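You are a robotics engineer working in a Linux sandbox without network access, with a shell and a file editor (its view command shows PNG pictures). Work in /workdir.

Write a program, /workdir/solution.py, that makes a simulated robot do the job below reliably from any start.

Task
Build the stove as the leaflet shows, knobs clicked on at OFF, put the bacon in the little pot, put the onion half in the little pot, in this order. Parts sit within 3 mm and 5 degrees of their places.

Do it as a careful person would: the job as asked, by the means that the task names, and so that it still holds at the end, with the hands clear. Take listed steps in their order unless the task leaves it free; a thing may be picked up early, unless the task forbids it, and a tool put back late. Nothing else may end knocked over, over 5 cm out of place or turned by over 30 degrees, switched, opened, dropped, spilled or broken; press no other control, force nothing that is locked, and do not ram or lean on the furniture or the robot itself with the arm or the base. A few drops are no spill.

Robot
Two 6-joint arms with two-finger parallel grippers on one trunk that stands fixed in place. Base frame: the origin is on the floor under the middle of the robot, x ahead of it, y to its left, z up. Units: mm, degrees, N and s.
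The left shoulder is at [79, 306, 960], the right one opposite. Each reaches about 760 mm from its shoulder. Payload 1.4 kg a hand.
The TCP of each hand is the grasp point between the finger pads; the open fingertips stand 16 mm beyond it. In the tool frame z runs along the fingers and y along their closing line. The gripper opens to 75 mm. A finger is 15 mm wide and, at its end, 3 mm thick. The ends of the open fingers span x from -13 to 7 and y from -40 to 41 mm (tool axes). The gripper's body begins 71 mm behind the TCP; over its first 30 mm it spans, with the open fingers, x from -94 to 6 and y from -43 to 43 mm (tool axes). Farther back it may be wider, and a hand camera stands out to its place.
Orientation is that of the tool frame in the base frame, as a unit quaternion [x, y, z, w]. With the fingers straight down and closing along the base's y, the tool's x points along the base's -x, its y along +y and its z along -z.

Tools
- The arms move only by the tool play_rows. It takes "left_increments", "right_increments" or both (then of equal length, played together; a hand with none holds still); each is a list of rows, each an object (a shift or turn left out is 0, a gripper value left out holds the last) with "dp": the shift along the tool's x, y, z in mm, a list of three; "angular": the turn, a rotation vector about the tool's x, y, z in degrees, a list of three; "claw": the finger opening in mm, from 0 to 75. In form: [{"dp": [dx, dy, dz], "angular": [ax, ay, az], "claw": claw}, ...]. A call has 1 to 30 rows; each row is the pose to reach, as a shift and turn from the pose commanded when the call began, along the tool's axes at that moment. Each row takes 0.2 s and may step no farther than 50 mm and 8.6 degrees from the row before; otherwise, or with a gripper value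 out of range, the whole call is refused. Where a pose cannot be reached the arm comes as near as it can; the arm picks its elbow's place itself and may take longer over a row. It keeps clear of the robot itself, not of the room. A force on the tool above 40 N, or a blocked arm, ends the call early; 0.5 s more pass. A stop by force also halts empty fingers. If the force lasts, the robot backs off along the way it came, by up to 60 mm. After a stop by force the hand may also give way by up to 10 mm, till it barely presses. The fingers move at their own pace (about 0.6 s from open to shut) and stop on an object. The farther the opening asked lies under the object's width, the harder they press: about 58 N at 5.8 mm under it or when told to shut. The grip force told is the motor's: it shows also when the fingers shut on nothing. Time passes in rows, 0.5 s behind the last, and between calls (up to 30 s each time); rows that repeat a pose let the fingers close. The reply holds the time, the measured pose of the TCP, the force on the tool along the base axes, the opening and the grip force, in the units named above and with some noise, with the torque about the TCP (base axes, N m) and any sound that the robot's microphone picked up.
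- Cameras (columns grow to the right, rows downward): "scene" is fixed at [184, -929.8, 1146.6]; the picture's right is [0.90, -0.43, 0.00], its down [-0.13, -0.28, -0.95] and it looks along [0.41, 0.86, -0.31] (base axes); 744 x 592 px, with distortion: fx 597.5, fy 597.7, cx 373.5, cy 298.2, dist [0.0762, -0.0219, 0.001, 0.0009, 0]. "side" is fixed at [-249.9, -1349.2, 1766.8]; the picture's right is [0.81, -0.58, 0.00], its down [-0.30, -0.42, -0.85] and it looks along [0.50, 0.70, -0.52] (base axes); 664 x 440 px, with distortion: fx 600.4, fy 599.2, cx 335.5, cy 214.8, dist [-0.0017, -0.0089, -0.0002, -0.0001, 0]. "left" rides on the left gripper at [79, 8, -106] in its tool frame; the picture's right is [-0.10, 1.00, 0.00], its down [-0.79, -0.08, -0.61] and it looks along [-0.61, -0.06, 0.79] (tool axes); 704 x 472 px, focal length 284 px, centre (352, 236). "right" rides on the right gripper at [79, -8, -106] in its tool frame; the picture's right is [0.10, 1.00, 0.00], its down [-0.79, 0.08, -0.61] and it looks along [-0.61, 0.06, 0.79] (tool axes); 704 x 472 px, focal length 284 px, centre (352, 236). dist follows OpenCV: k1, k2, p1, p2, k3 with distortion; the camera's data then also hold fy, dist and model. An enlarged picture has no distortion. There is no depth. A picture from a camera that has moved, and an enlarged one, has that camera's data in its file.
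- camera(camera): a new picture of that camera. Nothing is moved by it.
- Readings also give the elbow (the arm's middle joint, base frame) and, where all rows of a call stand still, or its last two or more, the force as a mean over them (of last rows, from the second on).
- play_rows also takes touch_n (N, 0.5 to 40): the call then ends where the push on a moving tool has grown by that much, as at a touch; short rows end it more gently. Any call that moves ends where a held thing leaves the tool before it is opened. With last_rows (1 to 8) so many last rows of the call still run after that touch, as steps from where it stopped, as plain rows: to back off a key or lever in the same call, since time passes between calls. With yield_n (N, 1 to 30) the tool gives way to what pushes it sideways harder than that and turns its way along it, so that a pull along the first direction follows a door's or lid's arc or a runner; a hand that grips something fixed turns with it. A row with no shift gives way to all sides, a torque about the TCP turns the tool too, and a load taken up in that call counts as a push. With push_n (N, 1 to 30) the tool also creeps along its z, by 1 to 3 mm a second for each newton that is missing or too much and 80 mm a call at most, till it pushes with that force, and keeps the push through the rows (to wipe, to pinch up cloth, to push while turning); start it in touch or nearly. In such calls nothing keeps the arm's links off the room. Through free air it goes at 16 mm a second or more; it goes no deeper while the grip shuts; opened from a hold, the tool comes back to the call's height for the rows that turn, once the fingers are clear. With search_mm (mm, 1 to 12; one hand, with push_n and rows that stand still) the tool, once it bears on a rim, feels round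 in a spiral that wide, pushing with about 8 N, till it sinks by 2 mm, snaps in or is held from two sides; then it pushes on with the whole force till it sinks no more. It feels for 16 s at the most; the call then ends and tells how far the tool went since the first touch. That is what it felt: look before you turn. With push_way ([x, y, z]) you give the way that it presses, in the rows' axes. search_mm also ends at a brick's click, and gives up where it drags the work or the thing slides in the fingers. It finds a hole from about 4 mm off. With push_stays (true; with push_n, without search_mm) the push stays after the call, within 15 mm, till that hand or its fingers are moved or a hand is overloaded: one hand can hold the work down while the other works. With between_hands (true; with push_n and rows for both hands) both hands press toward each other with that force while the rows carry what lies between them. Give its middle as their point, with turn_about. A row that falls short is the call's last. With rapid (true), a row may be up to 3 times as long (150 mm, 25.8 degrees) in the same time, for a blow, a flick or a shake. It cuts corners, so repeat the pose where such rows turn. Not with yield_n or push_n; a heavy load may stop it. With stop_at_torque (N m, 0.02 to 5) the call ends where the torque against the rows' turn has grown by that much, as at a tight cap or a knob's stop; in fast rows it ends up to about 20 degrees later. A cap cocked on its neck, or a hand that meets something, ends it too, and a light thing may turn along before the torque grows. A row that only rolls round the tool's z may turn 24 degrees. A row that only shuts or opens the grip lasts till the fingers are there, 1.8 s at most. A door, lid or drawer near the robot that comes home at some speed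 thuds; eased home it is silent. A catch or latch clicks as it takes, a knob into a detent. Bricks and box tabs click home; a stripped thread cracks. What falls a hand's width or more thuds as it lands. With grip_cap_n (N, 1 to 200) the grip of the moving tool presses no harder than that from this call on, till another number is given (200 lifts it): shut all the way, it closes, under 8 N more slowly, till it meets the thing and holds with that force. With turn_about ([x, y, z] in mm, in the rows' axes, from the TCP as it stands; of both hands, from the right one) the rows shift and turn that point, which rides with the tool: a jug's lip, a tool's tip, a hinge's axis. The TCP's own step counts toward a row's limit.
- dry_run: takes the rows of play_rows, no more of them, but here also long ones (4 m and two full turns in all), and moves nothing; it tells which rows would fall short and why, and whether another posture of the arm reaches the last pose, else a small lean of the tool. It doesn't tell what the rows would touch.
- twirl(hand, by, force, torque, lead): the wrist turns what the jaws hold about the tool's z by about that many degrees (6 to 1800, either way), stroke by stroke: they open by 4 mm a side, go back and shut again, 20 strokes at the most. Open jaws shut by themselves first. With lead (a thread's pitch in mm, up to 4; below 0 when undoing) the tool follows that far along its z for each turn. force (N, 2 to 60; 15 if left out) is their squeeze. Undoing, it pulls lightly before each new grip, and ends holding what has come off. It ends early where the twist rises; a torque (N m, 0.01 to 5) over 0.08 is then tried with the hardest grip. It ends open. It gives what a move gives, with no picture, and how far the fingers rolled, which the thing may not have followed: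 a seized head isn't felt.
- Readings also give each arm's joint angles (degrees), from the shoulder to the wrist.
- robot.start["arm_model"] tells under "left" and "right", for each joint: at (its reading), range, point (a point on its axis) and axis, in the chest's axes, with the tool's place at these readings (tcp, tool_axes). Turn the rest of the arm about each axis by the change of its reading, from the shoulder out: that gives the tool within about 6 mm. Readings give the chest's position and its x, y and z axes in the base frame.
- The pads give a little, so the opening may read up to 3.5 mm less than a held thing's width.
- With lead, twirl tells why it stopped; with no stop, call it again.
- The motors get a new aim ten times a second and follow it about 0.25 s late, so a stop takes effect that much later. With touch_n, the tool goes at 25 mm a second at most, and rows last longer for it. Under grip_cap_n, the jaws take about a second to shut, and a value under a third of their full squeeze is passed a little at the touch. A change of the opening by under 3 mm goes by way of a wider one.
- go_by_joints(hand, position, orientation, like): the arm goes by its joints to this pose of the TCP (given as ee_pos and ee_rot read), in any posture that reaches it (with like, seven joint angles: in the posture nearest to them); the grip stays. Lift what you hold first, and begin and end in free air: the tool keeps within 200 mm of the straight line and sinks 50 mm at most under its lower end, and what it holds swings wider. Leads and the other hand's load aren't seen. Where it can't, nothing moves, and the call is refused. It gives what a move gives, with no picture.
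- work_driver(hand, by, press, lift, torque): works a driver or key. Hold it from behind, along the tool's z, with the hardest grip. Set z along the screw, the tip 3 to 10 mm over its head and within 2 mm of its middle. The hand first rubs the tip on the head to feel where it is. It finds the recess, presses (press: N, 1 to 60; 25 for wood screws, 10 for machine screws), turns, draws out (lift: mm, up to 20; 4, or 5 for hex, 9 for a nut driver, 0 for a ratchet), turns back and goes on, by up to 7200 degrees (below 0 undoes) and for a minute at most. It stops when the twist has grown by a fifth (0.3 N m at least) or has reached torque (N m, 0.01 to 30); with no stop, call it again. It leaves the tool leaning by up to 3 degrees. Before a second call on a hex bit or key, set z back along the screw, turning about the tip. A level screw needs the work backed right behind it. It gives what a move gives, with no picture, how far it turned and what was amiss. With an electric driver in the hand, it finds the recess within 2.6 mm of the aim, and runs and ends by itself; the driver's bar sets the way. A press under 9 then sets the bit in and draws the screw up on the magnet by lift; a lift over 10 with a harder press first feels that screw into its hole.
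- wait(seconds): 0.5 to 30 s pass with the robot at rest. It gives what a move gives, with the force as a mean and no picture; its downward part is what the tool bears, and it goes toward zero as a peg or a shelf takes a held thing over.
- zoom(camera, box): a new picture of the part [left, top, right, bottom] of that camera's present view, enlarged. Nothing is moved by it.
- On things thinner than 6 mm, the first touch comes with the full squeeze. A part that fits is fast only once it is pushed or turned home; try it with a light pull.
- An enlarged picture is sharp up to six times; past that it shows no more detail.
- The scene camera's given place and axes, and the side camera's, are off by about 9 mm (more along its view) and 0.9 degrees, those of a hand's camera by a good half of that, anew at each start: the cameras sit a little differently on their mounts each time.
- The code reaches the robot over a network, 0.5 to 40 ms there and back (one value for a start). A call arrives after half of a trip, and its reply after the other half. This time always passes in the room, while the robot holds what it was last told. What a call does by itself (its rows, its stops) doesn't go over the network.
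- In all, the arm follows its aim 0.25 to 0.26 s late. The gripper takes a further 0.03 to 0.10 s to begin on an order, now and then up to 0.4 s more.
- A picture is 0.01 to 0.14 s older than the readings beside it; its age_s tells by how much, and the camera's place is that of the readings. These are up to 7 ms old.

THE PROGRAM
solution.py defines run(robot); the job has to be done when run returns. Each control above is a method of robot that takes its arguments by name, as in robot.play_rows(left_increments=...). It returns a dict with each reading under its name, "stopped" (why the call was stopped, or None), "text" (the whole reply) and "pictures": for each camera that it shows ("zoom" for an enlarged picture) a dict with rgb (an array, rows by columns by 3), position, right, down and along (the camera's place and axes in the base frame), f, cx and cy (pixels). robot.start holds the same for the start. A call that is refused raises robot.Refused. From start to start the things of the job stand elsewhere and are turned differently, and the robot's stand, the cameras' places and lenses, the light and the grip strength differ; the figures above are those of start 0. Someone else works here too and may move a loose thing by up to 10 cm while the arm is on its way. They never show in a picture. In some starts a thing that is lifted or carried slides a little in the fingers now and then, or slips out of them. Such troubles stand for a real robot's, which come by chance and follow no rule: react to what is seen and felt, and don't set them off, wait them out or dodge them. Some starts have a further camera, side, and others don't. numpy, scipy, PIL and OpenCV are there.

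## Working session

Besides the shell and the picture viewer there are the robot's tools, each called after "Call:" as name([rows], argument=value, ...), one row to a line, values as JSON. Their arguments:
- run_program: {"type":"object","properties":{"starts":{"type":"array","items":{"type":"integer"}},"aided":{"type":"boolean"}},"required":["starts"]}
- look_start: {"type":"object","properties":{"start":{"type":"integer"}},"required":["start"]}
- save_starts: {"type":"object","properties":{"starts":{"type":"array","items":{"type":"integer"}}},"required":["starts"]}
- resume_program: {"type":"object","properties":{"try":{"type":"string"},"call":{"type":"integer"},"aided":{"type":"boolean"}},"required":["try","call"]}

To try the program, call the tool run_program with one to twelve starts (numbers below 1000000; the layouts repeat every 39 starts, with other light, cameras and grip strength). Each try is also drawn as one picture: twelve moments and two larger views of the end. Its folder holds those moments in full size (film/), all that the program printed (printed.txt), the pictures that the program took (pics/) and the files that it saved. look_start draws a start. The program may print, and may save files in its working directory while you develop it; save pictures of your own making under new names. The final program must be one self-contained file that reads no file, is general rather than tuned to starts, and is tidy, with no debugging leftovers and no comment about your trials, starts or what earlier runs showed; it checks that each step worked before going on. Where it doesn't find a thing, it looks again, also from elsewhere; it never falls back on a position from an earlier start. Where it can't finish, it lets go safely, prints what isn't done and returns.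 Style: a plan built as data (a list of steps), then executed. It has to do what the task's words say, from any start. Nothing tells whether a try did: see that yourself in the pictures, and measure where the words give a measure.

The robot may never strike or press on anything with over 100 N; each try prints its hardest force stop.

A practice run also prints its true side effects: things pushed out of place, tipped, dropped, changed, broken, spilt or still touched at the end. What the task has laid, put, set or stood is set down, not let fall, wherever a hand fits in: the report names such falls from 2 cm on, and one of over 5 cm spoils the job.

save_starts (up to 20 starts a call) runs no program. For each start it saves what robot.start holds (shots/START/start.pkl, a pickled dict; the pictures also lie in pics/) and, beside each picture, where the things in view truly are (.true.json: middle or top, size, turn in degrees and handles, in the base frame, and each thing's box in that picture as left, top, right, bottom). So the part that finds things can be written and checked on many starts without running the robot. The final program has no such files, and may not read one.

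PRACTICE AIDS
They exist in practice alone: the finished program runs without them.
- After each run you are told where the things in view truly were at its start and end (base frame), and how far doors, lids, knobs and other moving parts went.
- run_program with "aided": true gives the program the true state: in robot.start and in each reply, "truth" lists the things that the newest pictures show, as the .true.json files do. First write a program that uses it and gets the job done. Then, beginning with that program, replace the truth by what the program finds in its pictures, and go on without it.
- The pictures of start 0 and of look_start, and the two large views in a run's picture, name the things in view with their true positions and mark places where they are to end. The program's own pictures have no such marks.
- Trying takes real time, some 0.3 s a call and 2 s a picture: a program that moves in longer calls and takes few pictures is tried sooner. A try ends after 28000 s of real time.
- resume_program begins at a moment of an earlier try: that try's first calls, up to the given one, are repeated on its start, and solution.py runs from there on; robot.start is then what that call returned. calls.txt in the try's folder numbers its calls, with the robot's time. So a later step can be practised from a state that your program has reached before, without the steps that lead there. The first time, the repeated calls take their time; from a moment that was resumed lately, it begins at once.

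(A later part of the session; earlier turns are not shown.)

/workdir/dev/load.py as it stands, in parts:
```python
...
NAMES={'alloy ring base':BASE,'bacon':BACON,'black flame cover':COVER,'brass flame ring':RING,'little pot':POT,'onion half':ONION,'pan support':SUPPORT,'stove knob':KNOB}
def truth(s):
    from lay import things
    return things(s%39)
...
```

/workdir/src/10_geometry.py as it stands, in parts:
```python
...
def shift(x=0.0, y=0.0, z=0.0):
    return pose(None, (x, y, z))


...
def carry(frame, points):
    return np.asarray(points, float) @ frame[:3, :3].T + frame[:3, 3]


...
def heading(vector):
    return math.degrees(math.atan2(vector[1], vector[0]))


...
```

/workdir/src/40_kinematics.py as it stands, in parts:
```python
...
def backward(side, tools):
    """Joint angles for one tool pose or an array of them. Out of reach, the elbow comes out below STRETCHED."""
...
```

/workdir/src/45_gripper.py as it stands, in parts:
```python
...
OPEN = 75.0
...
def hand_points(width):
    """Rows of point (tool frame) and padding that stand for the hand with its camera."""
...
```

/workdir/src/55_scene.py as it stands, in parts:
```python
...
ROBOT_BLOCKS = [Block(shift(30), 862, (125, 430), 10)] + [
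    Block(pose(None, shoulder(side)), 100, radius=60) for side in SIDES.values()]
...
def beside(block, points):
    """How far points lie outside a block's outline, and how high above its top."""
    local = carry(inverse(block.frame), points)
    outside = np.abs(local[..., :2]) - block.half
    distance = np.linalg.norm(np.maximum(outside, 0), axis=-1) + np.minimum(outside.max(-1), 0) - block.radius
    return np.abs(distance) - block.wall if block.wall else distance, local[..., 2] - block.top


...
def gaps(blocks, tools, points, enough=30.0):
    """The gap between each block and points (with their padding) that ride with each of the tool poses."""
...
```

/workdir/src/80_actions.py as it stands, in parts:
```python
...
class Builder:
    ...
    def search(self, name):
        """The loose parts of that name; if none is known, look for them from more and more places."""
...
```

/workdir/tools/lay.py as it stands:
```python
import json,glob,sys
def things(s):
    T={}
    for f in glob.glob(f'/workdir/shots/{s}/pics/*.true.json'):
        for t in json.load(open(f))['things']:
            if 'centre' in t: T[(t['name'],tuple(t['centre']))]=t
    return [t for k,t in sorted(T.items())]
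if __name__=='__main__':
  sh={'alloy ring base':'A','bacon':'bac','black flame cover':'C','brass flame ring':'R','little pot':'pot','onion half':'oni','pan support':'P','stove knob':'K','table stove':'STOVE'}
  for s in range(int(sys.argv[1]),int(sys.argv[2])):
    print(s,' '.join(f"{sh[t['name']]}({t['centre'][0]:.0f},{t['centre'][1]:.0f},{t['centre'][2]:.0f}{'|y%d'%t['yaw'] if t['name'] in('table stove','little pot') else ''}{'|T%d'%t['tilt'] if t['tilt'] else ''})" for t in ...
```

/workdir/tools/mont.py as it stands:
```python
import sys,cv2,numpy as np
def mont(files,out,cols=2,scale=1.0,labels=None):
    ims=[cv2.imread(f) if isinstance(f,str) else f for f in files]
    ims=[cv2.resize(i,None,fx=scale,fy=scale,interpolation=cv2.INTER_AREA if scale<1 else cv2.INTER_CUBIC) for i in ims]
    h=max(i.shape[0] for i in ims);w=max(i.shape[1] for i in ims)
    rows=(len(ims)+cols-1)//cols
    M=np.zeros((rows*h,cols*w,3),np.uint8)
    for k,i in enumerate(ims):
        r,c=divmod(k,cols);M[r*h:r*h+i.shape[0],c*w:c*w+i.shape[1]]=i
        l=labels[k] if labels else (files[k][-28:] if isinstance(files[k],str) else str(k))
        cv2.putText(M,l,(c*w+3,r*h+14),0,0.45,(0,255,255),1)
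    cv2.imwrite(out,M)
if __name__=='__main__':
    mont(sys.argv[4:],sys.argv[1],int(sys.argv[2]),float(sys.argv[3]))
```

```bash
cd /workdir && cat src/80_actions.py; cat dev/x_probe.py; cat dev/t_plan.py
```

```text
# ---------------------------------------------------------------- doing the work

# Stances of a hand: azimuth (outward) and distance from its shoulder, height, tilt and twist.
PARKED = (35, 250, 1000, 0, 0)
LOOKOUTS = ((12, 225, 1000, -8, 0), (12, 380, 1020, 3, 0), (-35, 400, 1020, 5, 0), (-35, 235, 1000, -8, 0))
MORE_LOOKOUTS = ((28, 300, 990, -5, -25), (-10, 310, 960, -5, 0), (-55, 330, 980, 0, 20))
FAST, STEADY, SLOW = 45, 18, 7


class Builder:
    """Looks at the table and moves the parts, one arm at a time."""

    def __init__(self, robot):
        self.robot, self.calibration = robot, Calibration()
        self.arms = [Arm(robot, hand, self.calibration) for hand in SIDES]
        self.scene, self.working = Scene(self.calibration), None

    # -- moving

    def travel(self, arm, goal, cargo=np.zeros((0, 4)), without=None, **options):
        """Lift the hand, take it over whatever stands in its way, and bring it down to a pose."""
        start, points = arm.tool, np.vstack([hand_points(OPEN), cargo])
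        blocks, best = self.scene.blocks(without), None
        for height in max(start[2, 3] + 15, goal[2, 3]) + np.arange(0, 200, 15):
            up, down = arm.straight(start, 0, height - start[2, 3]), arm.straight(goal, height - goal[2, 3], 0)
            across = np.array([arm.pose_of(joints) for joints in np.linspace(up[-1], down[0], 30)])
            room = gaps(blocks, across, points, enough=22.0).min()
            if best is None or room > best[0] + 2:
                best = room, up, down
            if room >= 22:
                break
        _, up, down = best
        arm.glide((up[1:], STEADY), (down[:1], FAST), (down[1:], STEADY), **options)

    def use(self, arm):
        """Make room for this arm by parking the other one."""
        if self.working not in (None, arm):
            self.travel(self.working, self.working.pose_of(self.working.stance(*PARKED)))
        self.working = arm

    # -- looking

    def sight_stove(self, view, others=()):
        """Correct the calibration by the stove as the view shows it; tell whether it was there."""
        fit = fit_stove(self.scene, view, others)
        debug_note("   stove", fit.score, fit.count, difference(fit.frame, self.scene.stove))  #DBG
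        if fit.score > GOOD_FIT:
            self.calibration.absorb(view, fit)
        return fit.score > GOOD_FIT

    def look_round(self, arm, stances):
        views = []
        for stance in stances:
            arm.glide(([arm.stance(*stance)], FAST), rest=2)
            views.append(arm.look())
        return views

    def calibrate(self, arm, known):
        """Find the stove from one arm, then look at it from two sides; give the views."""
        views = self.look_round(arm, LOOKOUTS)
        for further in (MORE_LOOKOUTS, None):
            found = sorted(((find_stove(view), view) for view in views), key=lambda pair: (0.3 - pair[0].score) * pair[0].count)
            fit, first = found[0]
            if fit.score > GOOD_FIT and fit.count > 300:
                break
            if further is None:
                arm.glide(([arm.stance(*PARKED)], FAST))
                raise Trouble(f"the {arm.hand} camera does not show the stove")
            views += self.look_round(arm, further)
        if not known:
            self.calibration.put_stove(fit.frame)
        self.calibration.absorb(first, fit)
        to_stove = (self.scene.stove[:3, 3] - shoulder(arm.side))[:2]
        for twist, tilt, short in ((35, 10, 70), (-35, 25, 120)):
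            stance = (arm.side * heading(to_stove) - twist / 5, min(length(to_stove) - short, 500), 930, tilt, twist)
            views += self.look_round(arm, [stance])
        for view in reversed(views):
            if view is not first:
                self.calibration.moved(arm.side, math.inf)
                self.sight_stove(arm.place(view))
        arm.glide(([arm.stance(0, 300, 1000, 0, 0), arm.stance(*PARKED)], FAST))
        return views

    def survey(self):
        """Find the stove, the boards and the parts."""
        for arm in self.arms:
            arm.anchor(arm.stance(*PARKED))
        views = [view for arm in self.arms for view in self.calibrate(arm, arm is not self.arms[0])]
        for view in views:
            view.arm.place(view)
        fits = [find_board(self.scene, views, side) for side in SIDES.values()]
        self.scene.boards = [fit.frame for fit in fits]
        self.take_stock(views)
        debug_note("survey", self.calibration.state[:4], [(f.score, f.frame[:3, 3]) for f in fits], [(t.kind.name, t.frame[:3, 3]) for t in self.scene.loose])  #DBG

    def take_stock(self, views):
        """Search the views for all parts whose places are not known."""
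        for kinds, number in PARTS:
            missing = number - sum(kind.name == kinds[0].name for kind, _ in self.scene.things())
            if missing:
                find_parts(self.scene, views, kinds, missing)

    def search(self, name):
        """The loose parts of that name; if none is known, look for them from more and more places."""
        for stances in (LOOKOUTS, MORE_LOOKOUTS):
            for arm in sorted(self.arms, key=lambda arm: arm is not self.working):
                if not any(thing.kind.name == name for thing in self.scene.loose):
                    self.use(arm)
                    self.travel(arm, arm.pose_of(arm.stance(*stances[0])), claw=OPEN)
                    self.take_stock(self.look_round(arm, stances))
        return [thing for thing in self.scene.loose if thing.kind.name == name]

    def inspect(self, arm, thing):
        """Measure a loose part from close by. If it has gone, look for it round about."""
        kind, scene = thing.kind, self.scene
        view = arm.look(carry(thing.frame, UP * kind.height / 2), 2 * kind.radius + 60)
        others = [(STOVE, scene.stove), *scene.bodies(thing)]
        frames = [thing.frame, *scene.rests(kind, thing.frame[:3, 3], yaw_of(thing.frame))]
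        fit = fit_part(scene, [view], kind, frames, 12, others)
        if fit.score < GOOD_FIT + 0.1:
            fit = best_fit([fit, fit_any_turn(scene, [view], kind, thing.frame[:3, 3], 25, others)])
        debug_fit("inspect", view, kind, fit, thing.frame, others)  #DBG
        if fit.score < GOOD_FIT - 0.1:
            scene.loose.remove(thing)
            self.take_stock([arm.look()])
            raise Trouble(f"the {kind.name} is not where it was")
        thing.frame = fit.frame

    def grip_in_hand(self, view, kind, grip):
        """The held part's pose in the tool frame, as the view shows it."""
        tool, bodies = view.frame @ inverse(view.arm.mount), [(kind.shape, HOME)]
        axes = np.kron(np.eye(2), tool[:3, :3])
        prior = axes @ spread((3, 0.7, 3), (1.5, 4, 2)) @ axes.T
        expected = tool @ grip
        fit = refine([view], bodies, expected, prior, reach=2)
        if fit.score < GOOD_FIT + 0.1:
            pitched = [tool @ pose(rot_y(angle)) @ grip for angle in (0, -10, 10, -20, 20)]
            fit = best_fit([fit] + [refine([view], bodies, start, 4 * prior, reach=2)
                                    for _, start in slide(view, bodies, pitched, 14, keep=4)])
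        debug_fit("in hand", view, kind, fit, expected, [], tool)  #DBG
        if fit.score < GOOD_FIT - 0.1:
            raise Trouble(f"the {kind.name} is not in the hand")
        return inverse(tool) @ fit.frame

    # -- handling

    def approach(self, things, goals):
        """Bring a hand over the part that is easiest to take to a goal, and plan its carry from a close look."""
        seen = None
        for _ in range(5):
            leg, thing = min(((plan_leg(self.scene, self.arms, thing, goals(thing.kind)), thing) for thing in things),
                             key=lambda pair: pair[0].cost)
            debug_note(" leg", thing.kind.name, leg.arm.hand, leg.cost, "tilt", 180 - lean_of(leg.hold), "final", leg.final, leg.arm.joints_for(thing.frame @ leg.hold), leg.arm.joints_for(self.scene.stove @ leg.landing @ leg.hold))  #DBG
            if not math.isfinite(leg.cost):
                raise Trouble(f"neither hand can carry the {thing.kind.name} to its place")
            hover, things = thing.frame @ shift(z=HOVER) @ leg.hold, [thing]
            off = difference(hover, leg.arm.tool)
            if seen is leg.arm and length(off[:3]) < 25 and length(off[3:]) < 25:
                return thing, leg
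            self.use(leg.arm)
            self.travel(leg.arm, hover, claw=OPEN)
            self.inspect(leg.arm, thing)
            seen = leg.arm
        raise Trouble(f"no hold on the {thing.kind.name} was found")

    def take(self, thing, leg):
        """Close the fingers on a part; give its pose in the tool frame."""
        arm, kind, tool = leg.arm, thing.kind, thing.frame @ leg.hold
        way = arm.straight(tool, 30, 0, thing.frame[:3, 2])
        arm.glide((way[:1], STEADY), (way[1:], SLOW), claw=opening(self.scene.blocks(thing), tool, leg.width))
        for _ in range(3):
            miss = difference(arm.tool, tool)
            debug_note("   take miss", miss)  #DBG
            if length(miss[:2]) < 1.8 and abs(miss[2] - 0.2) < 1.4:
                break
            arm.follow([arm.aimed(np.zeros(3), tool[:3, 3])])
        if length(difference(arm.tool, tool)[:3]) > 5:
            raise Trouble(f"the fingers did not get round the {kind.name}")
        arm.play([arm.order], claw=0, grip_cap_n=kind.squeeze)
        debug_note("   gripped", arm.width, leg.width, arm.reply[arm.hand + "_finger_force"], difference(arm.tool, tool))  #DBG
        if not leg.width - 5 < arm.width < leg.width + 4:
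            raise Trouble(f"the fingers did not close on the {kind.name}")
        grip, planned = inverse(arm.tool) @ thing.frame, inverse(leg.hold)
        grip[1, 3] = planned[1, 3]
        arm.load = kind.weight
        return grip

    def lower(self, arm, grip, landing, entry):
        """Line a held part up over its guide and let it down; tell how far it stays above its landing."""
        tool, middle = landing @ inverse(grip), grip[:3, 3]
        aim = min(entry, 0.5 * entry + 4)
        first = arm.nearly(shift(z=aim) @ tool)
        by_shoulder = np.eye(6)[1] / jacobian(arm.side, first, landing[:3, 3])[2, 1]
        arm.glide(([first + by_shoulder * (entry - aim + 7)], SLOW))
        for _ in range(4):
            first = arm.aimed(middle, landing[:3, 3] + aim * UP)
            debug_note("   line up", first - arm.joints)  #DBG
            if abs(first[3] - arm.joints[3]) < 0.2 and abs(first[4] - arm.joints[4]) < 0.2:
                break
            arm.follow([np.where(np.arange(6) == 1, arm.joints, first)])
        first = np.where(np.arange(6) == 1, first, arm.joints)
        for depth in (2, 6):
            rest = arm.straight(arm.pose_of(first), 0, -aim - depth) if aim > 5 else [first, first - by_shoulder * (aim + depth)]
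            arm.glide((rest if depth == 2 else rest[-1:], 0.6 * SLOW))
            miss = difference(arm.tool @ grip, landing)
            debug_note("   lowered", miss, arm.reply[arm.hand + "_wrist_force"])  #DBG
            if miss[2] < 1.2:
                break
        return miss[2]

    def press(self, arm, grip, landing):
        """Push a knob home."""
        held = arm.joints
        for push in (4, 8, 12, 16, 20, 24):
            arm.follow([held], push=push)
            debug_note("   push", push, difference(arm.tool @ grip, landing), arm.reply[arm.hand + "_wrist_force"])  #DBG

    def set_down(self, thing, leg, grip, entry):
        """Carry the held part to its landing and let it go there."""
        arm, kind, scene = leg.arm, thing.kind, self.scene
        rim = np.vstack([circle(kind.radius, 0, 24), circle(kind.radius / 2, 0)])
        cargo = np.c_[carry(grip, rim), np.zeros(len(rim))]
        self.travel(arm, scene.stove @ leg.landing @ shift(z=entry + 22) @ inverse(grip), cargo, thing)
        for _ in range(3):
            view = arm.look()
            grip = self.grip_in_hand(view, kind, grip)
            self.sight_stove(view, [(kind.shape, arm.tool @ grip)])
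            landing = scene.stove @ leg.landing
            if self.lower(arm, grip, landing, entry) < (max(3.0, entry / 2) if leg.final else 6):
                break
            arm.glide((arm.straight(arm.tool, 0, 22), STEADY))
        if kind is KNOB and leg.final:
            self.press(arm, grip, landing)
        self.let_go(arm, thing, leg.width)
        thing.frame = arm.tool @ grip
        arm.glide((arm.straight(arm.tool, 0, 20), SLOW), (arm.straight(arm.tool, 35, entry + HOVER), STEADY))

    def let_go(self, arm, thing, width):
        arm.follow([arm.joints], rest=0)
        arm.play([arm.order], claw=opening(self.scene.blocks(thing), arm.tool, width))
        arm.load = 0.0

    def check(self, arm, thing, landing):
        """Look at a part that was just set down; if it sits as it should, count it as built in."""
        kind, scene = thing.kind, self.scene
        arm.play([arm.order], claw=OPEN)
        view = arm.look()
        self.sight_stove(view)
        place, others = scene.stove @ landing, [(STOVE, scene.stove), *scene.bodies(thing)]
        fit = refine([view], [(kind.shape, HOME)], place, spread(2.5, (3, 3, 4)), others, reach=3)
        debug_fit("check", view, kind, fit, place, others, place)  #DBG
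        scene.loose.remove(thing)
        thing.frame = inverse(scene.stove) @ fit.frame if fit.score > GOOD_FIT else landing
        scene.built.append(thing)
        return True

    def carry_out(self, step):
        def goals(kind):
            if step.seat is None:
                return goals_in_pot(self.scene, kind)
            return [(step.seat, range(0, 360, kind.period or 10), 0.0)]

        debug_note("STEP", step.words, time.time() - DBG["t0"])  #DBG
        things = None
        for _ in range(6):
            try:
                things = things or self.search(step.name)
                if not things:
                    return False
                thing, leg = self.approach(things, goals)
                grip = self.take(thing, leg)
                entry = step.entry if step.seat is not None else POT.height + PLAN[10].seat[2, 3] - leg.landing[2, 3]
                self.set_down(thing, leg, grip, entry if leg.final else 0.0)
                if leg.final and self.check(leg.arm, thing, leg.landing):
                    return True
                things = [thing]
            except Trouble as trouble:
                print(trouble)
                debug_note("TROUBLE", trouble)  #DBG
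                things, arm = None, self.working
                arm.play([arm.order], claw=min(arm.width + 12, OPEN))
                arm.load = 0.0
                arm.glide((arm.straight(arm.tool, 0, 40), STEADY))
        return False


def run(robot):
    import re
    cal=Calibration(); arms=[Arm(robot,h,cal) for h in SIDES]; rng=np.random.default_rng(0); out=[]
    for arm in arms: arm.anchor(arm.stance(*PARKED))
    for arm in arms:
        arm.anchor(arm.stance(-10,330,980,0,0)); origin=inverse(forward(arm.side,arm.order)); n=0
        while n<160:
            y=arm.side*rng.uniform(-330,560); z=rng.uniform(755,900) if rng.random()<.6 else rng.uniform(755,1020); p=np.array([400,y,z])
            az=heading(np.array([230,y,z])-shoulder(arm.side))+rng.uniform(-100,100)*(rng.random()<.6); tilt=rng.uniform(-20,50)
            xs=np.arange(380,119,-10); Ts=np.array([pose(pointing(az,tilt),(x,y,z)) for x in xs]); sp=spare_travel(backward(arm.side,Ts))
            ok=np.flatnonzero(sp>2)
            if len(ok)<8 or xs[ok[-1]]>230 or (np.diff(ok)>1).any(): continue
            Ts=np.concatenate([[shift(z=max(0,930-z))@Ts[ok[0]]],Ts[ok]])
            rows=[{"dp":m[:3,3].tolist(),"angular":turn_of(m[:3,:3]).tolist()} for m in origin@Ts]
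            try: t=robot.dry_run(**{arm.hand+'_increments':rows})['text']
            except robot.Refused as e: t='REFUSED '+str(e)
            out.append((arm.side,Ts,t)); n+=1
        arm.anchor(arm.stance(*PARKED))
    pickle.dump(out,open('dry.pkl','wb'))
exec(open('/workdir/dev/load.py').read())
def truth_scene(s):
    S=pickle.load(open(f'/workdir/shots/{s}/start.pkl','rb')); cal=Calibration(); arms=[Arm(FakeRobot(S),h,cal) for h in SIDES]
    T=truth(s); st=[t for t in T if t['name']=='table stove'][0]; cal.put_stove(pose(rot_z(st['yaw']),(*st['centre'][:2],792))); scene=Scene(cal)
    B={t['name']:t for t in T if 'board' in t['name']}
    l,r=B.get('stove grate board'),B.get('little pot board')
    c=st['centre']
    lp=l['centre'][:2] if l else ([r['centre'][0],r['centre'][1]+630] if r else [c[0]-35,c[1]+315]); rp=r['centre'][:2] if r else [lp[0],lp[1]-630]
    scene.boards=[shift(*lp,740),shift(*rp,740)]
    for t in T:
        if t['name'] in NAMES:
            k=NAMES[t['name']]
            if t['tilt']==90: k=BACON_ON_SIDE; t=dict(t,tilt=0,centre=t['centre'])
            R=scene.rests(k,np.array(t['centre']),t['yaw']); f=min(R,key=lambda f:abs(lean_of(f)-t['tilt'])+abs(carry(f,[0,0,k.height/2])[2]-t['centre'][2]))
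            f[:3,3]+=t['centre']-carry(f,[0,0,k.height/2]); scene.loose.append(Thing(k,f))
    return scene,arms
if __name__=='__main__':
  for s in [int(a) for a in sys.argv[1:] if a.isdigit()]:
    scene,arms=truth_scene(s); out=[]; t0=time.time()
    for step in PLAN:
        cands=[t for t in scene.loose if t.kind.name==step.name]
        txt=''
        for n in range(3):
            def goals(k): return goals_in_pot(scene,k) if step.seat is None else [(step.seat,range(0,360,k.period or 10),0)]
            leg,thing=min(((plan_leg(scene,arms,t,goals(t.kind)),t) for t in cands),key=lambda p:p[0].cost); cands=[thing]
            bl=scene.blocks(thing); a=thing.frame@leg.hold; b=scene.stove@leg.landing@leg.hold
            g=[gaps(bl,x[None],hand_points(leg.width+8)).min() for x in (a,b)]; q=[leg.arm.joints_for(x) for x in (a,b)]
            txt+='%s%.0f t%.0f e%.0f/%.0f g%.0f/%.0f'%(leg.arm.hand[0].upper(),leg.cost,180-lean_of(leg.hold),q[0][2],q[1][2],*g)+('' if leg.final else '>')
            if step.seat is None and leg.final: txt+=' d%.0f'%(leg.landing[2,3]-53.4)
            if leg.final: scene.loose.remove(thing); thing.frame=leg.landing; scene.built.append(thing); break
            thing.frame=scene.stove@leg.landing
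        out.append(step.name.split()[-1][:3]+':'+txt)
    print(s,'%.0fs'%(time.time()-t0),' | '.join(out),flush=True)
```

```bash
cd /workdir && export OMP_NUM_THREADS=1 OPENBLAS_NUM_THREADS=1 && cat > dev/t_dry.py <<'EOF'
exec(open('/workdir/dev/load.py').read())
import re
D=pickle.load(open('/workdir/runs/016_start0/dry.pkl','rb'))
from collections import Counter
for s,Ts,t in D[:6]: print(s,Ts[1][:3,3],len(Ts),t[:900]); print('---')
c=Counter(re.sub(r'[-\d\.]+','N',l)[:200] for _,_,t in D for l in t.splitlines())
for k,v in c.most_common(25): print(v,k)
EOF
python dev/t_dry.py
```

```text
1 [350.   209.91 899.06] 25 every row is in reach
---
1 [380.   433.09 860.8 ] 28 left hand would fall short: row 20, 21, 22, 23, 24, 25, 26, 27, 28 (row 20: the arm would meet the robot's body; short by 11.0 mm and 0.0 degrees; no clear posture reaches the last pose from here; it does with the tool turned by [-22.0, -18.0, -9.0] degrees about the base axes)
---
1 [380.   -63.26 759.11] 28 left hand would fall short: row 17, 18, 19, 20, 21, 22, 23, 24, 25, 26, 27, 28 (row 17: the arm would meet the robot's body; short by 5.0 mm and 0.0 degrees; no clear posture reaches the last pose from here)
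---
1 [380.   217.69 899.6 ] 28 left hand would fall short: row 15, 16, 17, 18, 19, 20, 21, 22, 23, 24, 25, 26, 27, 28 (row 15: the arm would meet the robot's body; short by 6.0 mm and 0.0 degrees; no clear posture reaches the last pose from here; it does with the tool turned by [13.0, 5.0, 5.0] degrees about the base axes)
---
1 [380.   282.72 774.59] 22 left hand would fall short: row 20, 21, 22 (row 20: the arm would meet the robot's body; short by 8.0 mm and 0.0 degrees; no clear posture reaches the last pose from here)
---
1 [ 330.    102.39 1002.52] 23 every row is in reach
---
82 every row is in reach
14 right hand would fall short: row N, N, N, N, N, N, N, N, N (row N: the arm would meet the robot's body; short by N mm and N degrees; no clear posture reaches the last pose from here)
12 right hand would fall short: row N, N, N, N, N, N, N, N, N, N, N (row N: the arm would meet the robot's body; short by N mm and N degrees; no clear posture reaches the last pose from here)
10 left hand would fall short: row N, N, N, N, N, N, N, N, N (row N: the arm would meet the robot's body; short by N mm and N degrees; no clear posture reaches the last pose from here)
9 left hand would fall short: row N, N, N, N, N, N, N (row N: the arm would meet the robot's body; short by N mm and N degrees; no clear posture reaches the last pose from here)
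8 left hand would fall short: row N, N, N, N, N, N, N, N, N, N, N (row N: the arm would meet the robot's body; short by N mm and N degrees; no clear posture reaches the last pose from here)
8 left hand would fall short: row N, N, N, N, N, N, N, N (row N: the arm would meet the robot's body; short by N mm and N degrees; no clear posture reaches the last pose from here)
7 left hand would fall short: row N, N, N, N, N, N, N, N, N, N (row N: the arm would meet the robot's body; short by N mm and N degrees; no clear posture reaches the last pose from here)
6 left hand would fall short: row N, N, N (row N: the arm would meet the robot's body; short by N mm and N degrees; no clear posture reaches the last pose from here)
6 left hand would fall short: row N (row N: joint N at its end (N is at the shoulder); short by N mm and N degrees; another posture of the arm reaches the last pose)
6 right hand would fall short: row N, N, N, N, N, N, N, N (row N: the arm would meet the robot's body; short by N mm and N degrees; no clear posture reaches the last pose from here)
6 right hand would fall short: row N, N, N, N, N, N, N, N, N, N (row N: the arm would meet the robot's body; short by N mm and N degrees; no clear posture reaches the last pose from here)
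5 right hand would fall short: row N, N, N, N, N, N, N, N, N (row N: joint N at its end (N is at the shoulder); short by N mm and N degrees; no clear posture reaches the last pose from here)
5 right hand would fall short: row N, N, N, N, N, N, N (row N: the arm would meet the robot's body; short by N mm and N degrees; no clear posture reaches the last pose from here)
5 right hand would fall short: row N, N, N, N, N, N, N, N, N, N, N (row N: joint N at its end (N is at the shoulder); short by N mm and N degrees; no clear posture reaches the last pose from here)
4 left hand would fall short: row N, N, N, N, N, N, N, N, N, N, N, N (row N: the arm would meet the robot's body; short by N mm and N degrees; no clear posture reaches the last pose from here)
4 left hand would fall short: row N, N, N, N (row N: the arm would meet the robot's body; short by N mm and N degrees; no clear posture reaches the last pose from here)
4 left hand would fall short: row N, N, N, N, N, N, N, N, N, N, N (row N: joint N at its end (N is at the shoulder); short by N mm and N degrees; no clear posture reaches the last pose from here)
4 right hand would fall short: row N (row N: joint N at its end (N is at the shoulder); short by N mm and N degrees; another posture of the arm reaches the last pose)
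4 right hand would fall short: row N, N (row N: the arm would meet the robot's body; short by N mm and N degrees; no clear posture reaches the last pose from here; it does with the tool turned by [N, N,
3 left hand would fall short: row N, N, N, N, N (row N: the arm would meet the robot's body; short by N mm and N degrees; no clear posture reaches the last pose from here; it does with the tool turned b
3 left hand would fall short: row N (row N: the arm would meet the robot's body; short by N mm and N degrees; no clear posture reaches the last pose from here; it does with the tool turned by [N, N, N] 
3 left hand would fall short: row N, N (row N: the arm would meet the robot's body; short by N mm and N degrees; no clear posture reaches the last pose from here; it does with the tool turned by [N, N, 
3 left hand would fall short: row N, N, N, N, N, N, N, N, N, N, N, N, N (row N: the arm would meet the robot's body; short by N mm and N degrees; no clear posture reaches the last pose from here)
3 left hand would fall short: row N, N, N, N, N, N (row N: the arm would meet the robot's body; short by N mm and N degrees; no clear posture reaches the last pose from here)
```

```bash
cd /workdir && export OMP_NUM_THREADS=1 OPENBLAS_NUM_THREADS=1 && cat > dev/t_dry.py <<'EOF'
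exec(open('/workdir/dev/load.py').read())
import re
D=pickle.load(open('/workdir/runs/016_start0/dry.pkl','rb'))
from collections import Counter
print(Counter(re.sub(r'[-\d\.]+','N',m.group(2)) for _,_,t in D for m in [re.search(r'\(row (\d+): ([^;]*);',t)] if m))
hp=hand_points(OPEN)
rows=[]
for s,Ts,t in D:
    m=re.search(r'\(row (\d+): ([^;]*); short by ([\d.]+) mm and ([\d.]+)',t)
    if not m: 
        g=gaps(ROBOT_BLOCKS,Ts[1:],hp,enough=200.).min(1); rows.append((s,'ok',g,Ts[-1],0)); continue
    i=int(m.group(1))-1
    if 'body' in m.group(2) and i>1:
        T=shift(x=min(float(m.group(3)),10))@Ts[i]
        g=gaps(ROBOT_BLOCKS,T[None],hp,enough=200.)[:,0]; rows.append((s,'body',g,T,float(m.group(3))))
    elif 'body' not in m.group(2) and i>1: print(s,Ts[i][:3,3],m.group(2),backward(s,Ts[i]))
B=[r for r in rows if r[1]=='body']
for s,_,g,T,sh in sorted(B,key=lambda r:r[2].min()):
    w=carry(T,hp[:,:3]); d=np.maximum(*beside(ROBOT_BLOCKS[0],w))-hp[:,3]; k=d.argmin()
    print(s,T[:3,3].round(),'az %4.0f tilt %3.0f'%(heading(-T[:3,0]),math.degrees(math.atan2(-T[2,0],-T[2,2]))*-1),g.round(),hp[k].round(),w[k].round())
print('ok min gaps',np.sort([r[2].min() for r in rows if r[1]=='ok']).round())
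EOF
python dev/t_dry.py | awk 'NR<=24 || NR%3==0' | cut -c1-220 | head -120
```

```text
Counter({"the arm would meet the robot's body": 177, 'joint N at its end (N is at the shoulder)': 44, "the arm can't take that pose from this posture": 15, 'the arm is stretched': 2})
1 [157. 303. 935.] az  -25 tilt -19 [ 56. -35. 200.] [  6. -40.  16.   0.] [140. 267. 918.]
-1 [ 185. -368.  844.] az   -3 tilt -21 [  4. 200. -23.] [  6. -50. -25.   0.] [ 168. -417.  866.]
-1 [229.  82. 839.] az   66 tilt -44 [-20. 147. 182.] [ 103.   19. -109.    6.] [151. -47. 846.]
1 [210. 255. 763.] az  -15 tilt  -4 [-16. -20. 200.] [ 85. -19. -95.   6.] [116. 261. 852.]
-1 [246. -68. 764.] az   54 tilt -20 [-20. 200.  97.] [ 103.   19. -109.    6.] [ 151. -165.  830.]
1 [250.  47. 773.] az  -56 tilt -38 [-19. 102. 200.] [ 103.  -19. -109.    6.] [152. 159. 796.]
-1 [ 248. -105.  760.] az   49 tilt -13 [-19. 200.  80.] [ 103.   19. -109.    6.] [ 152. -187.  843.]
1 [245.  97. 798.] az  -59 tilt -37 [-19.  61. 200.] [ 103.  -19. -109.    6.] [152. 213. 823.]
-1 [250.  39. 784.] az   55 tilt -30 [-19. 189. 178.] [ 103.   19. -109.    6.] [152. -68. 826.]
1 [170. 345. 890.] az   15 tilt  15 [ 10. -19. 200.] [-7. 40. 16.  0.] [162. 384. 872.]
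1 [207. 308. 900.] az    3 tilt   2 [ 34. -18. 200.] [ 6. 40. 16.  0.] [199. 348. 884.]
1 [ 248. -170.  759.] az  -57 tilt -34 [-18. 200. 107.] [ 103.  -19. -109.    6.] [153. -57. 793.]
-1 [ 220. -335.  807.] az  -12 tilt  -7 [ 24. 200. -17.] [ 85. -19. -95.   6.] [ 123. -334.  892.]
1 [210. 378. 761.] az  -38 tilt  -3 [-17.  51. 200.] [ 85. -19. -95.   6.] [127. 418. 851.]
-1 [ 207. -320.  759.] az  -37 tilt  -2 [-17. 200.  -8.] [ 85. -19. -95.   6.] [ 125. -282.  851.]
-1 [ 147. -436.  842.] az  -39 tilt  -7 [ -1. 200. -17.] [  6.  38. -18.   0.] [ 164. -401.  859.]
-1 [235.  38. 759.] az   63 tilt -27 [-17. 173. 173.] [ 103.   19. -109.    6.] [154. -80. 809.]
1 [170. 388. 882.] az   27 tilt   7 [  3. -17. 200.] [-7. 40. 16.  0.] [156. 426. 865.]
-1 [265.  80. 832.] az   50 tilt -42 [-16. 177. 200.] [ 103.   19. -109.    6.] [155. -23. 845.]
-1 [190. 112. 846.] az   -9 tilt -44 [-15.  68. 200.] [ 103.  -19. -109.    6.] [ 39. 116. 853.]
1 [274.  30. 768.] az  -42 tilt -27 [-15. 136. 200.] [ 103.  -19. -109.    6.] [156. 110. 818.]
-1 [ 189. -211.  894.] az   28 tilt  -1 [ 16. 200. -15.] [ 6. 40. 16.  0.] [ 165. -178.  878.]
1 [180. 431. 830.] az   38 tilt -13 [ 12. -14. 200.] [  6.  38. -39.   0.] [146. 452. 867.]
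-1 [229.  38. 770.] az   63 tilt -12 [-14. 161. 188.] [ 103.   19. -109.    6.] [156. -64. 854.]
1 [196. 156. 917.] az  -64 tilt -49 [ 40. -13. 200.] [  6. -40.  16.   0.] [164. 131. 902.]
1 [235. -63. 759.] az  -65 tilt -25 [-12. 198. 152.] [ 103.  -19. -109.    6.] [159.  55. 814.]
-1 [ 214. -227.  811.] az   23 tilt  -8 [ 11. 200. -12.] [  2.  56. -66.   6.] [ 182. -180.  877.]
-1 [240.  75. 805.] az   66 tilt -44 [-11. 159. 181.] [  89.   19. -127.    6.] [160. -56. 834.]
1 [189. 495. 811.] az   49 tilt -26 [ -9.  26. 200.] [ 85. -19. -95.   6.] [126. 393. 859.]
1 [150. 434. 773.] az   38 tilt  11 [ -7.  12. 200.] [  2.  -8. -66.   6.] [163. 434. 839.]
1 [226. 161. 811.] az  -39 tilt -25 [ -7.  11. 200.] [ 85. -19. -95.   6.] [123. 220. 861.]
1 [224. 279. 851.] az  -16 tilt  -1 [ 37.  -7. 200.] [  6. -58. -46.   0.] [202. 225. 897.]
-1 [235. 135. 803.] az   69 tilt -26 [ -5. 105. 200.] [ 103.   19. -109.    6.] [166.  11. 855.]
-1 [270. -33. 766.] az  152 tilt  -4 [ -4. 200. 200.] [-95.  61. -53.   0.] [161. -44. 824.]
-1 [217. -20. 767.] az   53 tilt   1 [ -4. 200. 153.] [ 85.  19. -95.   6.] [152. -74. 864.]
-1 [310.  -4. 789.] az   -5 tilt -27 [ -4. 200. 200.] [ 103.  -19. -109.    6.] [167. -10. 838.]
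1 [227. 199. 812.] az   47 tilt -24 [ -3.  70. 200.] [ 85. -19. -95.   6.] [162. 101. 865.]
-1 [230. 109. 815.] az   67 tilt -25 [ -3. 116. 200.] [ 85.  19. -95.   6.] [167.   8. 865.]
1 [218. 342. 858.] az   14 tilt   1 [ 35.  -3. 200.] [  6.  56. -39.   0.] [200. 395. 897.]
1 [220. 428. 859.] az   37 tilt -28 [ 22.  -3. 200.] [  6.  38. -32.   0.] [181. 446. 884.]
-1 [ 190. -160.  785.] az   29 tilt  11 [ -2. 200.  43.] [ 6. 40. 16.  0.] [ 163. -129.  771.]
-1 [ 124. -418.  876.] az -102 tilt   4 [ -2. 200.   2.] [ -7. -40.  16.   0.] [  84. -415.  860.]
1 [194. 476. 810.] az  139 tilt -38 [ -2.  99. 200.] [-22.  53. -32.   0.] [161. 435. 848.]
-1 [ 244. -427.  804.] az   42 tilt -48 [ -2. 200.  96.] [  2.  56. -66.   6.] [ 169. -420.  847.]
-1 [215. -88. 858.] az  114 tilt  17 [ -2. 170. 152.] [-29.  45. -11.   0.] [161. -78. 860.]
-1 [ 230. -435.  794.] az -116 tilt  -9 [ -2. 200.  94.] [-44. -56. -66.   6.] [ 165. -440.  866.]
1 [207. 269. 846.] az   69 tilt  10 [ -1.  31. 200.] [  6.  45. -11.   0.] [164. 282. 858.]
1 [245. -86. 762.] az -129 tilt -31 [ -1. 200. 171.] [-95. -61. -53.   0.] [164. -89. 856.]
1 [ 210. -185.  854.] az  -71 tilt -34 [ -1. 200.  59.] [  6. -45. -11.   0.] [ 164. -190.  859.]
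1 [208. 283. 775.] az   38 tilt  -2 [ -1.  21. 200.] [ 85. -19. -95.   6.] [151. 213. 867.]
-1 [227. -86. 816.] az   52 tilt -25 [ -1. 200.  67.] [ 85. -19. -95.   6.] [ 169. -189.  867.]
-1 [ 199. -156.  851.] az  -40 tilt  -8 [ -1. 200.  78.] [  6. -45. -11.   0.] [ 164. -185.  861.]
-1 [210. -63. 840.] az   54 tilt -21 [ -1. 200.  78.] [  6.  47. -18.   0.] [164. -45. 855.]
1 [320.  32. 766.] az    7 tilt -38 [ -1. 200. 200.] [  89.   19. -127.    6.] [170.  33. 811.]
1 [228. 228. 867.] az  -23 tilt  -8 [ 35.  -1. 200.] [  6. -50. -25.   0.] [200. 185. 891.]
1 [147. 443. 829.] az   40 tilt  10 [ -0.  17. 200.] [  6. -38.  16.   0.] [165. 409. 814.]
-1 [ 204. -462.  837.] az -118 tilt -39 [ -0. 200.  85.] [ -6. -50. -25.   0.] [ 165. -429.  860.]
-1 [ 207. -297.  859.] az  -90 tilt  -2 [ -0. 200.  25.] [-18. -42.   3.   0.] [ 165. -315.  857.]
1 [318. 125. 790.] az   19 tilt -39 [ -0. 160. 200.] [  89.   19. -127.    6.] [171.  94. 833.]
1 [186. 167. 845.] az  -20 tilt  -1 [ -0.  20. 200.] [  6. -45. -11.   0.] [165. 127. 856.]
-1 [ 217. -188.  792.] az  -50 tilt  -2 [  0. 200.  71.] [  6. -61. -53.   0.] [ 165. -221.  845.]
-1 [ 197. -143.  866.] az   43 tilt -26 [  0. 200.   1.] [ 6. 42.  3.  0.] [ 165. -115.  860.]
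-1 [ 214. -436.  783.] az   56 tilt  11 [  1. 200.  83.] [  6.  61. -53.   0.] [ 166. -399.  836.]
1 [228.   9. 798.] az  -60 tilt -12 [  1. 146. 200.] [  2. -56. -66.   6.] [172.  -6. 862.]
1 [159. 459. 901.] az   84 tilt -36 [ 25.   1. 200.] [ 6. 41. 12.  0.] [119. 465. 887.]
-1 [208.   7. 797.] az  153 tilt -37 [  1. 197. 200.] [-49.  53. -32.   0.] [166. -31. 852.]
1 [219.  51. 777.] az  -56 tilt   2 [  1. 130. 200.] [  6. -61. -53.   0.] [166.  20. 830.]
-1 [ 155. -393.  880.] az   29 tilt -19 [  1. 200.   7.] [ 6. 40. 16.  0.] [ 135. -359.  863.]
1 [227. 428. 775.] az  -61 tilt  -8 [  2.  86. 200.] [  2. -56. -66.   6.] [173. 411. 840.]
1 [210. 170. 879.] az  -37 tilt -17 [ 15.   3. 200.] [  6. -42.   3.   0.] [180. 139. 875.]
1 [240. 207. 876.] az    2 tilt -45 [ 11.   5. 200.] [ 103.  -19. -109.    6.] [ 91. 183. 879.]
1 [256. 218. 900.] az  -26 tilt -26 [ 58.   7. 200.] [  6. -50. -25.   0.] [220. 180. 920.]
1 [285. 277. 908.] az   -4 tilt -42 [ 51.   9. 200.] [ 103.  -19. -109.    6.] [134. 270. 919.]
1 [130. 421. 897.] az  130 tilt -33 [ 18.  10. 200.] [  6. -40.  16.   0.] [158. 450. 880.]
  18.  19.  19.  21.  22.  22.  25.  25.  26.  28.  28.  29.  29.  31.  32.  33.  36.  36.  37.  38.  39.  39.  40.  41.  47.  50.  50.  58.  59.  59.  62.  64.  64.  65.  67.  67.  69.  70.  77.
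```

```bash
cd /workdir && grep -h REPLY runs/015_start*/dbg.txt | sed 's/[-0-9.]\+/N/g' | cut -c1-330 | sort | uniq -c | sort -rn | head -20; python tools/lay.py 0 20 | cut -c1-260 | head -30
```

```text
      4    REPLY None (left hand out of reach, approached as far as the arm can: row N (row N: the arm would meet the robot's body; short by N mm and N degrees)) ()
      4    REPLY None (heard: snap) (heard)
      2    REPLY stopped in row N (left hand): the held thing left the tool; the commanded pose is now the measured one (stopped in row N (left hand): the held thing left the tool; the commanded pose is now the measured one) ()
      1    REPLY None (left hand out of reach, approached as far as the arm can: row N (row N: joint N at its end (N is at the shoulder); short by N mm and N degrees)) ()
0 A(466,210,749) A(485,305,758) bac(417,-318,758|T14) C(498,-145,756) C(605,-153,756) R(456,82,746) R(465,-63,746) pot(693,-379,776|y139|T10) oni(541,-363,763) P(478,448,774) P(670,448,774) K(449,-246,762) K(525,-262,762) STOVE(632,75,775|y-88)
1 A(326,353,755|T13) A(373,138,749) bac(351,-269,762) C(562,-98,756) C(616,-178,756) R(360,16,746) R(580,355,755) pot(573,-289,777|y-2) oni(441,-330,760|T20) P(364,513,774) P(552,474,774) K(318,-197,753) K(482,-164,762) STOVE(535,125,775|y-90)
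2 A(285,405,758) A(377,405,758) bac(258,-317,753) C(235,-198,755|T27) C(462,-48,756) R(237,158,746) R(513,398,755) pot(468,-188,777|y-90) oni(350,-266,763) P(282,549,774) P(470,548,774) K(232,-117,760|T32) K(343,-128,762) STOVE(418,173,775|y93)
3 A(352,441,754|T10) A(473,512,758) bac(333,-75,761|T20) C(436,14,756) C(609,60,756) R(323,92,751|T12) R(576,514,755) pot(568,-88,777|y-90) oni(427,-129,763) P(405,654,774) P(576,630,774) K(329,-11,759|T24) K(460,-57,762) STOVE(520,276,775|y-89)
4 A(393,469,758) A(563,458,758) bac(404,-131,762) C(388,185,747) C(480,-83,756) R(404,46,753|T15) R(422,309,746) pot(622,-199,777|y11) oni(498,-165,763) P(401,626,774) P(612,620,774) K(365,-28,753) K(545,26,762) STOVE(585,225,775|y-90)
5 A(360,299,749) A(564,508,758) bac(314,-93,755|T90) C(517,29,756) C(622,2,756) R(341,398,746) R(382,-158,755) pot(583,-139,777|y-145) oni(450,-127,763) P(378,702,772|T7) P(570,648,774) K(353,-33,762) K(447,-40,762) STOVE(535,275,775|y-90)
6 A(404,451,758) A(464,363,758) bac(375,-297,759|T14) C(416,-35,749|T6) C(556,-386,747) R(401,89,746) R(413,199,746) pot(627,-240,777|y-109) oni(408,-204,763) P(418,571,771|T6) P(612,589,772|T7) K(365,-121,753) K(510,-132,762) STOVE(585,125,775|y-90)
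7 A(378,336,758) A(477,355,758) bac(366,-354,753) C(375,195,747) C(514,-110,756) R(361,-139,755) R(605,336,755) pot(588,-263,777|y-71) oni(403,-260,763) P(374,492,774) P(548,491,774) K(326,-217,758|T21) K(443,-178,762) STOVE(535,125,775|y-90)
8 A(385,355,758) A(477,355,758) bac(344,-232,762) C(356,-374,747) C(391,-105,756) R(358,-5,746) R(580,355,755) pot(568,-238,777|y-90) oni(451,-297,763) P(384,570,772|T6) P(570,498,774) K(324,-86,753) K(443,-178,762) STOVE(500,169,775|y174)
9 A(289,219,749) A(335,355,758) bac(342,-247,762) C(320,55,747) C(573,-109,756) R(271,-97,746) R(512,338,755) pot(540,-246,777|y-89) oni(417,-249,763) P(326,568,771|T6) P(520,498,774) K(251,-255,753) K(410,-100,762) STOVE(485,125,775|y-90)
10 A(266,314,749) A(268,434,758) bac(275,-137,762) C(260,171,747) C(502,-3,756) R(260,28,755) R(527,451,755) pot(463,-231,776|y-158|T9) oni(330,-274,754) P(264,588,774) P(418,617,774) K(275,-78,762) K(370,-67,762) STOVE(446,223,775|y-90)
11 A(228,430,749) A(264,307,749) bac(263,-188,758|T21) C(261,149,747) C(461,30,756) R(282,52,755) R(391,495,755) pot(481,-139,777|y-166) oni(348,-115,763) P(283,681,774) P(470,648,774) K(247,-49,762) K(343,-28,762) STOVE(435,275,775|y-90)
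12 A(266,207,749) A(305,441,758) bac(222,-203,753) C(258,-65,756) C(370,-98,756) R(273,78,746) R(514,337,755) pot(468,-238,777|y-90) oni(353,-318,763) P(277,570,771|T6) P(441,516,774) K(258,-147,762) K(343,-178,762) STOVE(435,125,775|y-90)
13 A(293,335,758) A(309,-1,749) bac(318,-367,762) C(368,-164,756) C(512,-148,756) R(285,-112,752|T14) R(405,302,755) pot(528,-380,776|y-65|T10) oni(390,-346,763) P(309,520,771|T5) P(503,525,773|T8) K(268,-290,753) K(413,-237,762) STOVE(470,79,775|y89)
14 A(360,185,749) A(366,278,749) bac(377,-225,762) C(362,53,747) C(470,-98,756) R(377,-161,755) R(589,332,755) pot(568,-238,777|y-90) oni(448,-265,763) P(412,498,774) P(583,543,774) K(295,-82,753) K(443,-178,762) STOVE(535,125,775|y-90)
15 A(353,511,758) A(427,455,758) bac(299,-148,762) C(302,146,747) C(551,2,756) R(314,303,746) R(572,437,755) pot(518,-138,777|y-90) oni(401,-100,763) P(354,630,774) P(520,696,771|T6) K(273,44,753) K(413,-12,762) STOVE(485,225,775|y-90)
16 A(265,76,749) A(335,356,758) bac(278,-248,762) C(265,-379,747) C(391,-150,756) R(259,184,746) R(522,-102,755) pot(486,-295,777|y39) oni(348,-265,763) P(289,511,774) P(447,514,774) K(219,-217,753) K(324,-160,762) STOVE(435,125,775|y-90)
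17 A(240,287,749) A(320,489,758) bac(278,-165,762) C(404,9,756) C(492,-4,756) R(241,-234,751|T12) R(418,441,755) pot(468,-138,777|y-90) oni(343,-197,763) P(284,657,772|T7) P(470,598,774) K(220,-99,753) K(361,-110,762) STOVE(443,224,775|y-89)
18 A(294,446,758) A(312,239,749) bac(312,-193,762) C(313,127,747) C(548,14,756) R(332,2,755) R(489,429,755) pot(540,-162,777|y106) oni(305,-286,754) P(324,623,774) P(501,629,774) K(267,-77,753) K(408,-96,762) STOVE(485,225,775|y-90)
19 A(266,269,749) A(279,424,758) bac(315,-235,759|T15) C(267,39,756) C(494,10,756) R(270,159,746) R(449,440,755) pot(468,-138,777|y-90) oni(364,-165,763) P(280,668,772|T6) P(470,598,774) K(286,-122,762) K(364,-47,762) STOVE(435,225,775|y-90)
```

```bash
cd /workdir && export OMP_NUM_THREADS=1 && python - <<'EOF'
exec(open('/workdir/dev/load.py').read())
for s in range(20):
    T=[t for t in truth(s) if t['name'] in NAMES]
    a=sorted(T,key=lambda t:t['centre'][0])
    print(s,[(t['name'].split()[-1],round(t['centre'][0]),round(t['centre'][1])) for t in a[:2]],'far',[(t['name'].split()[-1],round(t['centre'][0]),round(t['centre'][1])) for t in a[-1:]], 'y',round(min(t['centre'][1] for t in T)),round(max(t['centre'][1] for t in T)), 'others',sorted({t['name'] for t in truth(s)}-set(NAMES)) if s<2 else '')
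EOF
```

```text
0 [('bacon', 417, -318), ('knob', 449, -246)] far [('pot', 693, -379)] y -379 448 others ['stove grate board', 'table stove']
1 [('knob', 318, -197), ('base', 326, 353)] far [('cover', 616, -178)] y -330 513 others ['stove grate board', 'table stove']
2 [('knob', 232, -117), ('cover', 235, -198)] far [('ring', 513, 398)] y -317 549 others 
3 [('ring', 323, 92), ('knob', 329, -11)] far [('cover', 609, 60)] y -129 654 others 
4 [('knob', 365, -28), ('cover', 388, 185)] far [('pot', 622, -199)] y -199 626 others 
5 [('bacon', 314, -93), ('ring', 341, 398)] far [('cover', 622, 2)] y -158 702 others 
6 [('knob', 365, -121), ('bacon', 375, -297)] far [('pot', 627, -240)] y -386 589 others 
7 [('knob', 326, -217), ('ring', 361, -139)] far [('ring', 605, 336)] y -354 492 others 
8 [('knob', 324, -86), ('bacon', 344, -232)] far [('ring', 580, 355)] y -374 570 others 
9 [('knob', 251, -255), ('ring', 271, -97)] far [('cover', 573, -109)] y -255 568 others 
10 [('cover', 260, 171), ('ring', 260, 28)] far [('ring', 527, 451)] y -274 617 others 
11 [('base', 228, 430), ('knob', 247, -49)] far [('pot', 481, -139)] y -188 681 others 
12 [('bacon', 222, -203), ('cover', 258, -65)] far [('ring', 514, 337)] y -318 570 others 
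13 [('knob', 268, -290), ('ring', 285, -112)] far [('pot', 528, -380)] y -380 525 others 
14 [('knob', 295, -82), ('base', 360, 185)] far [('ring', 589, 332)] y -265 543 others 
15 [('knob', 273, 44), ('bacon', 299, -148)] far [('ring', 572, 437)] y -148 696 others 
16 [('knob', 219, -217), ('ring', 259, 184)] far [('ring', 522, -102)] y -379 514 others 
17 [('knob', 220, -99), ('base', 240, 287)] far [('cover', 492, -4)] y -234 657 others 
18 [('knob', 267, -77), ('base', 294, 446)] far [('cover', 548, 14)] y -286 629 others 
19 [('base', 266, 269), ('cover', 267, 39)] far [('cover', 494, 10)] y -235 668 others 
```

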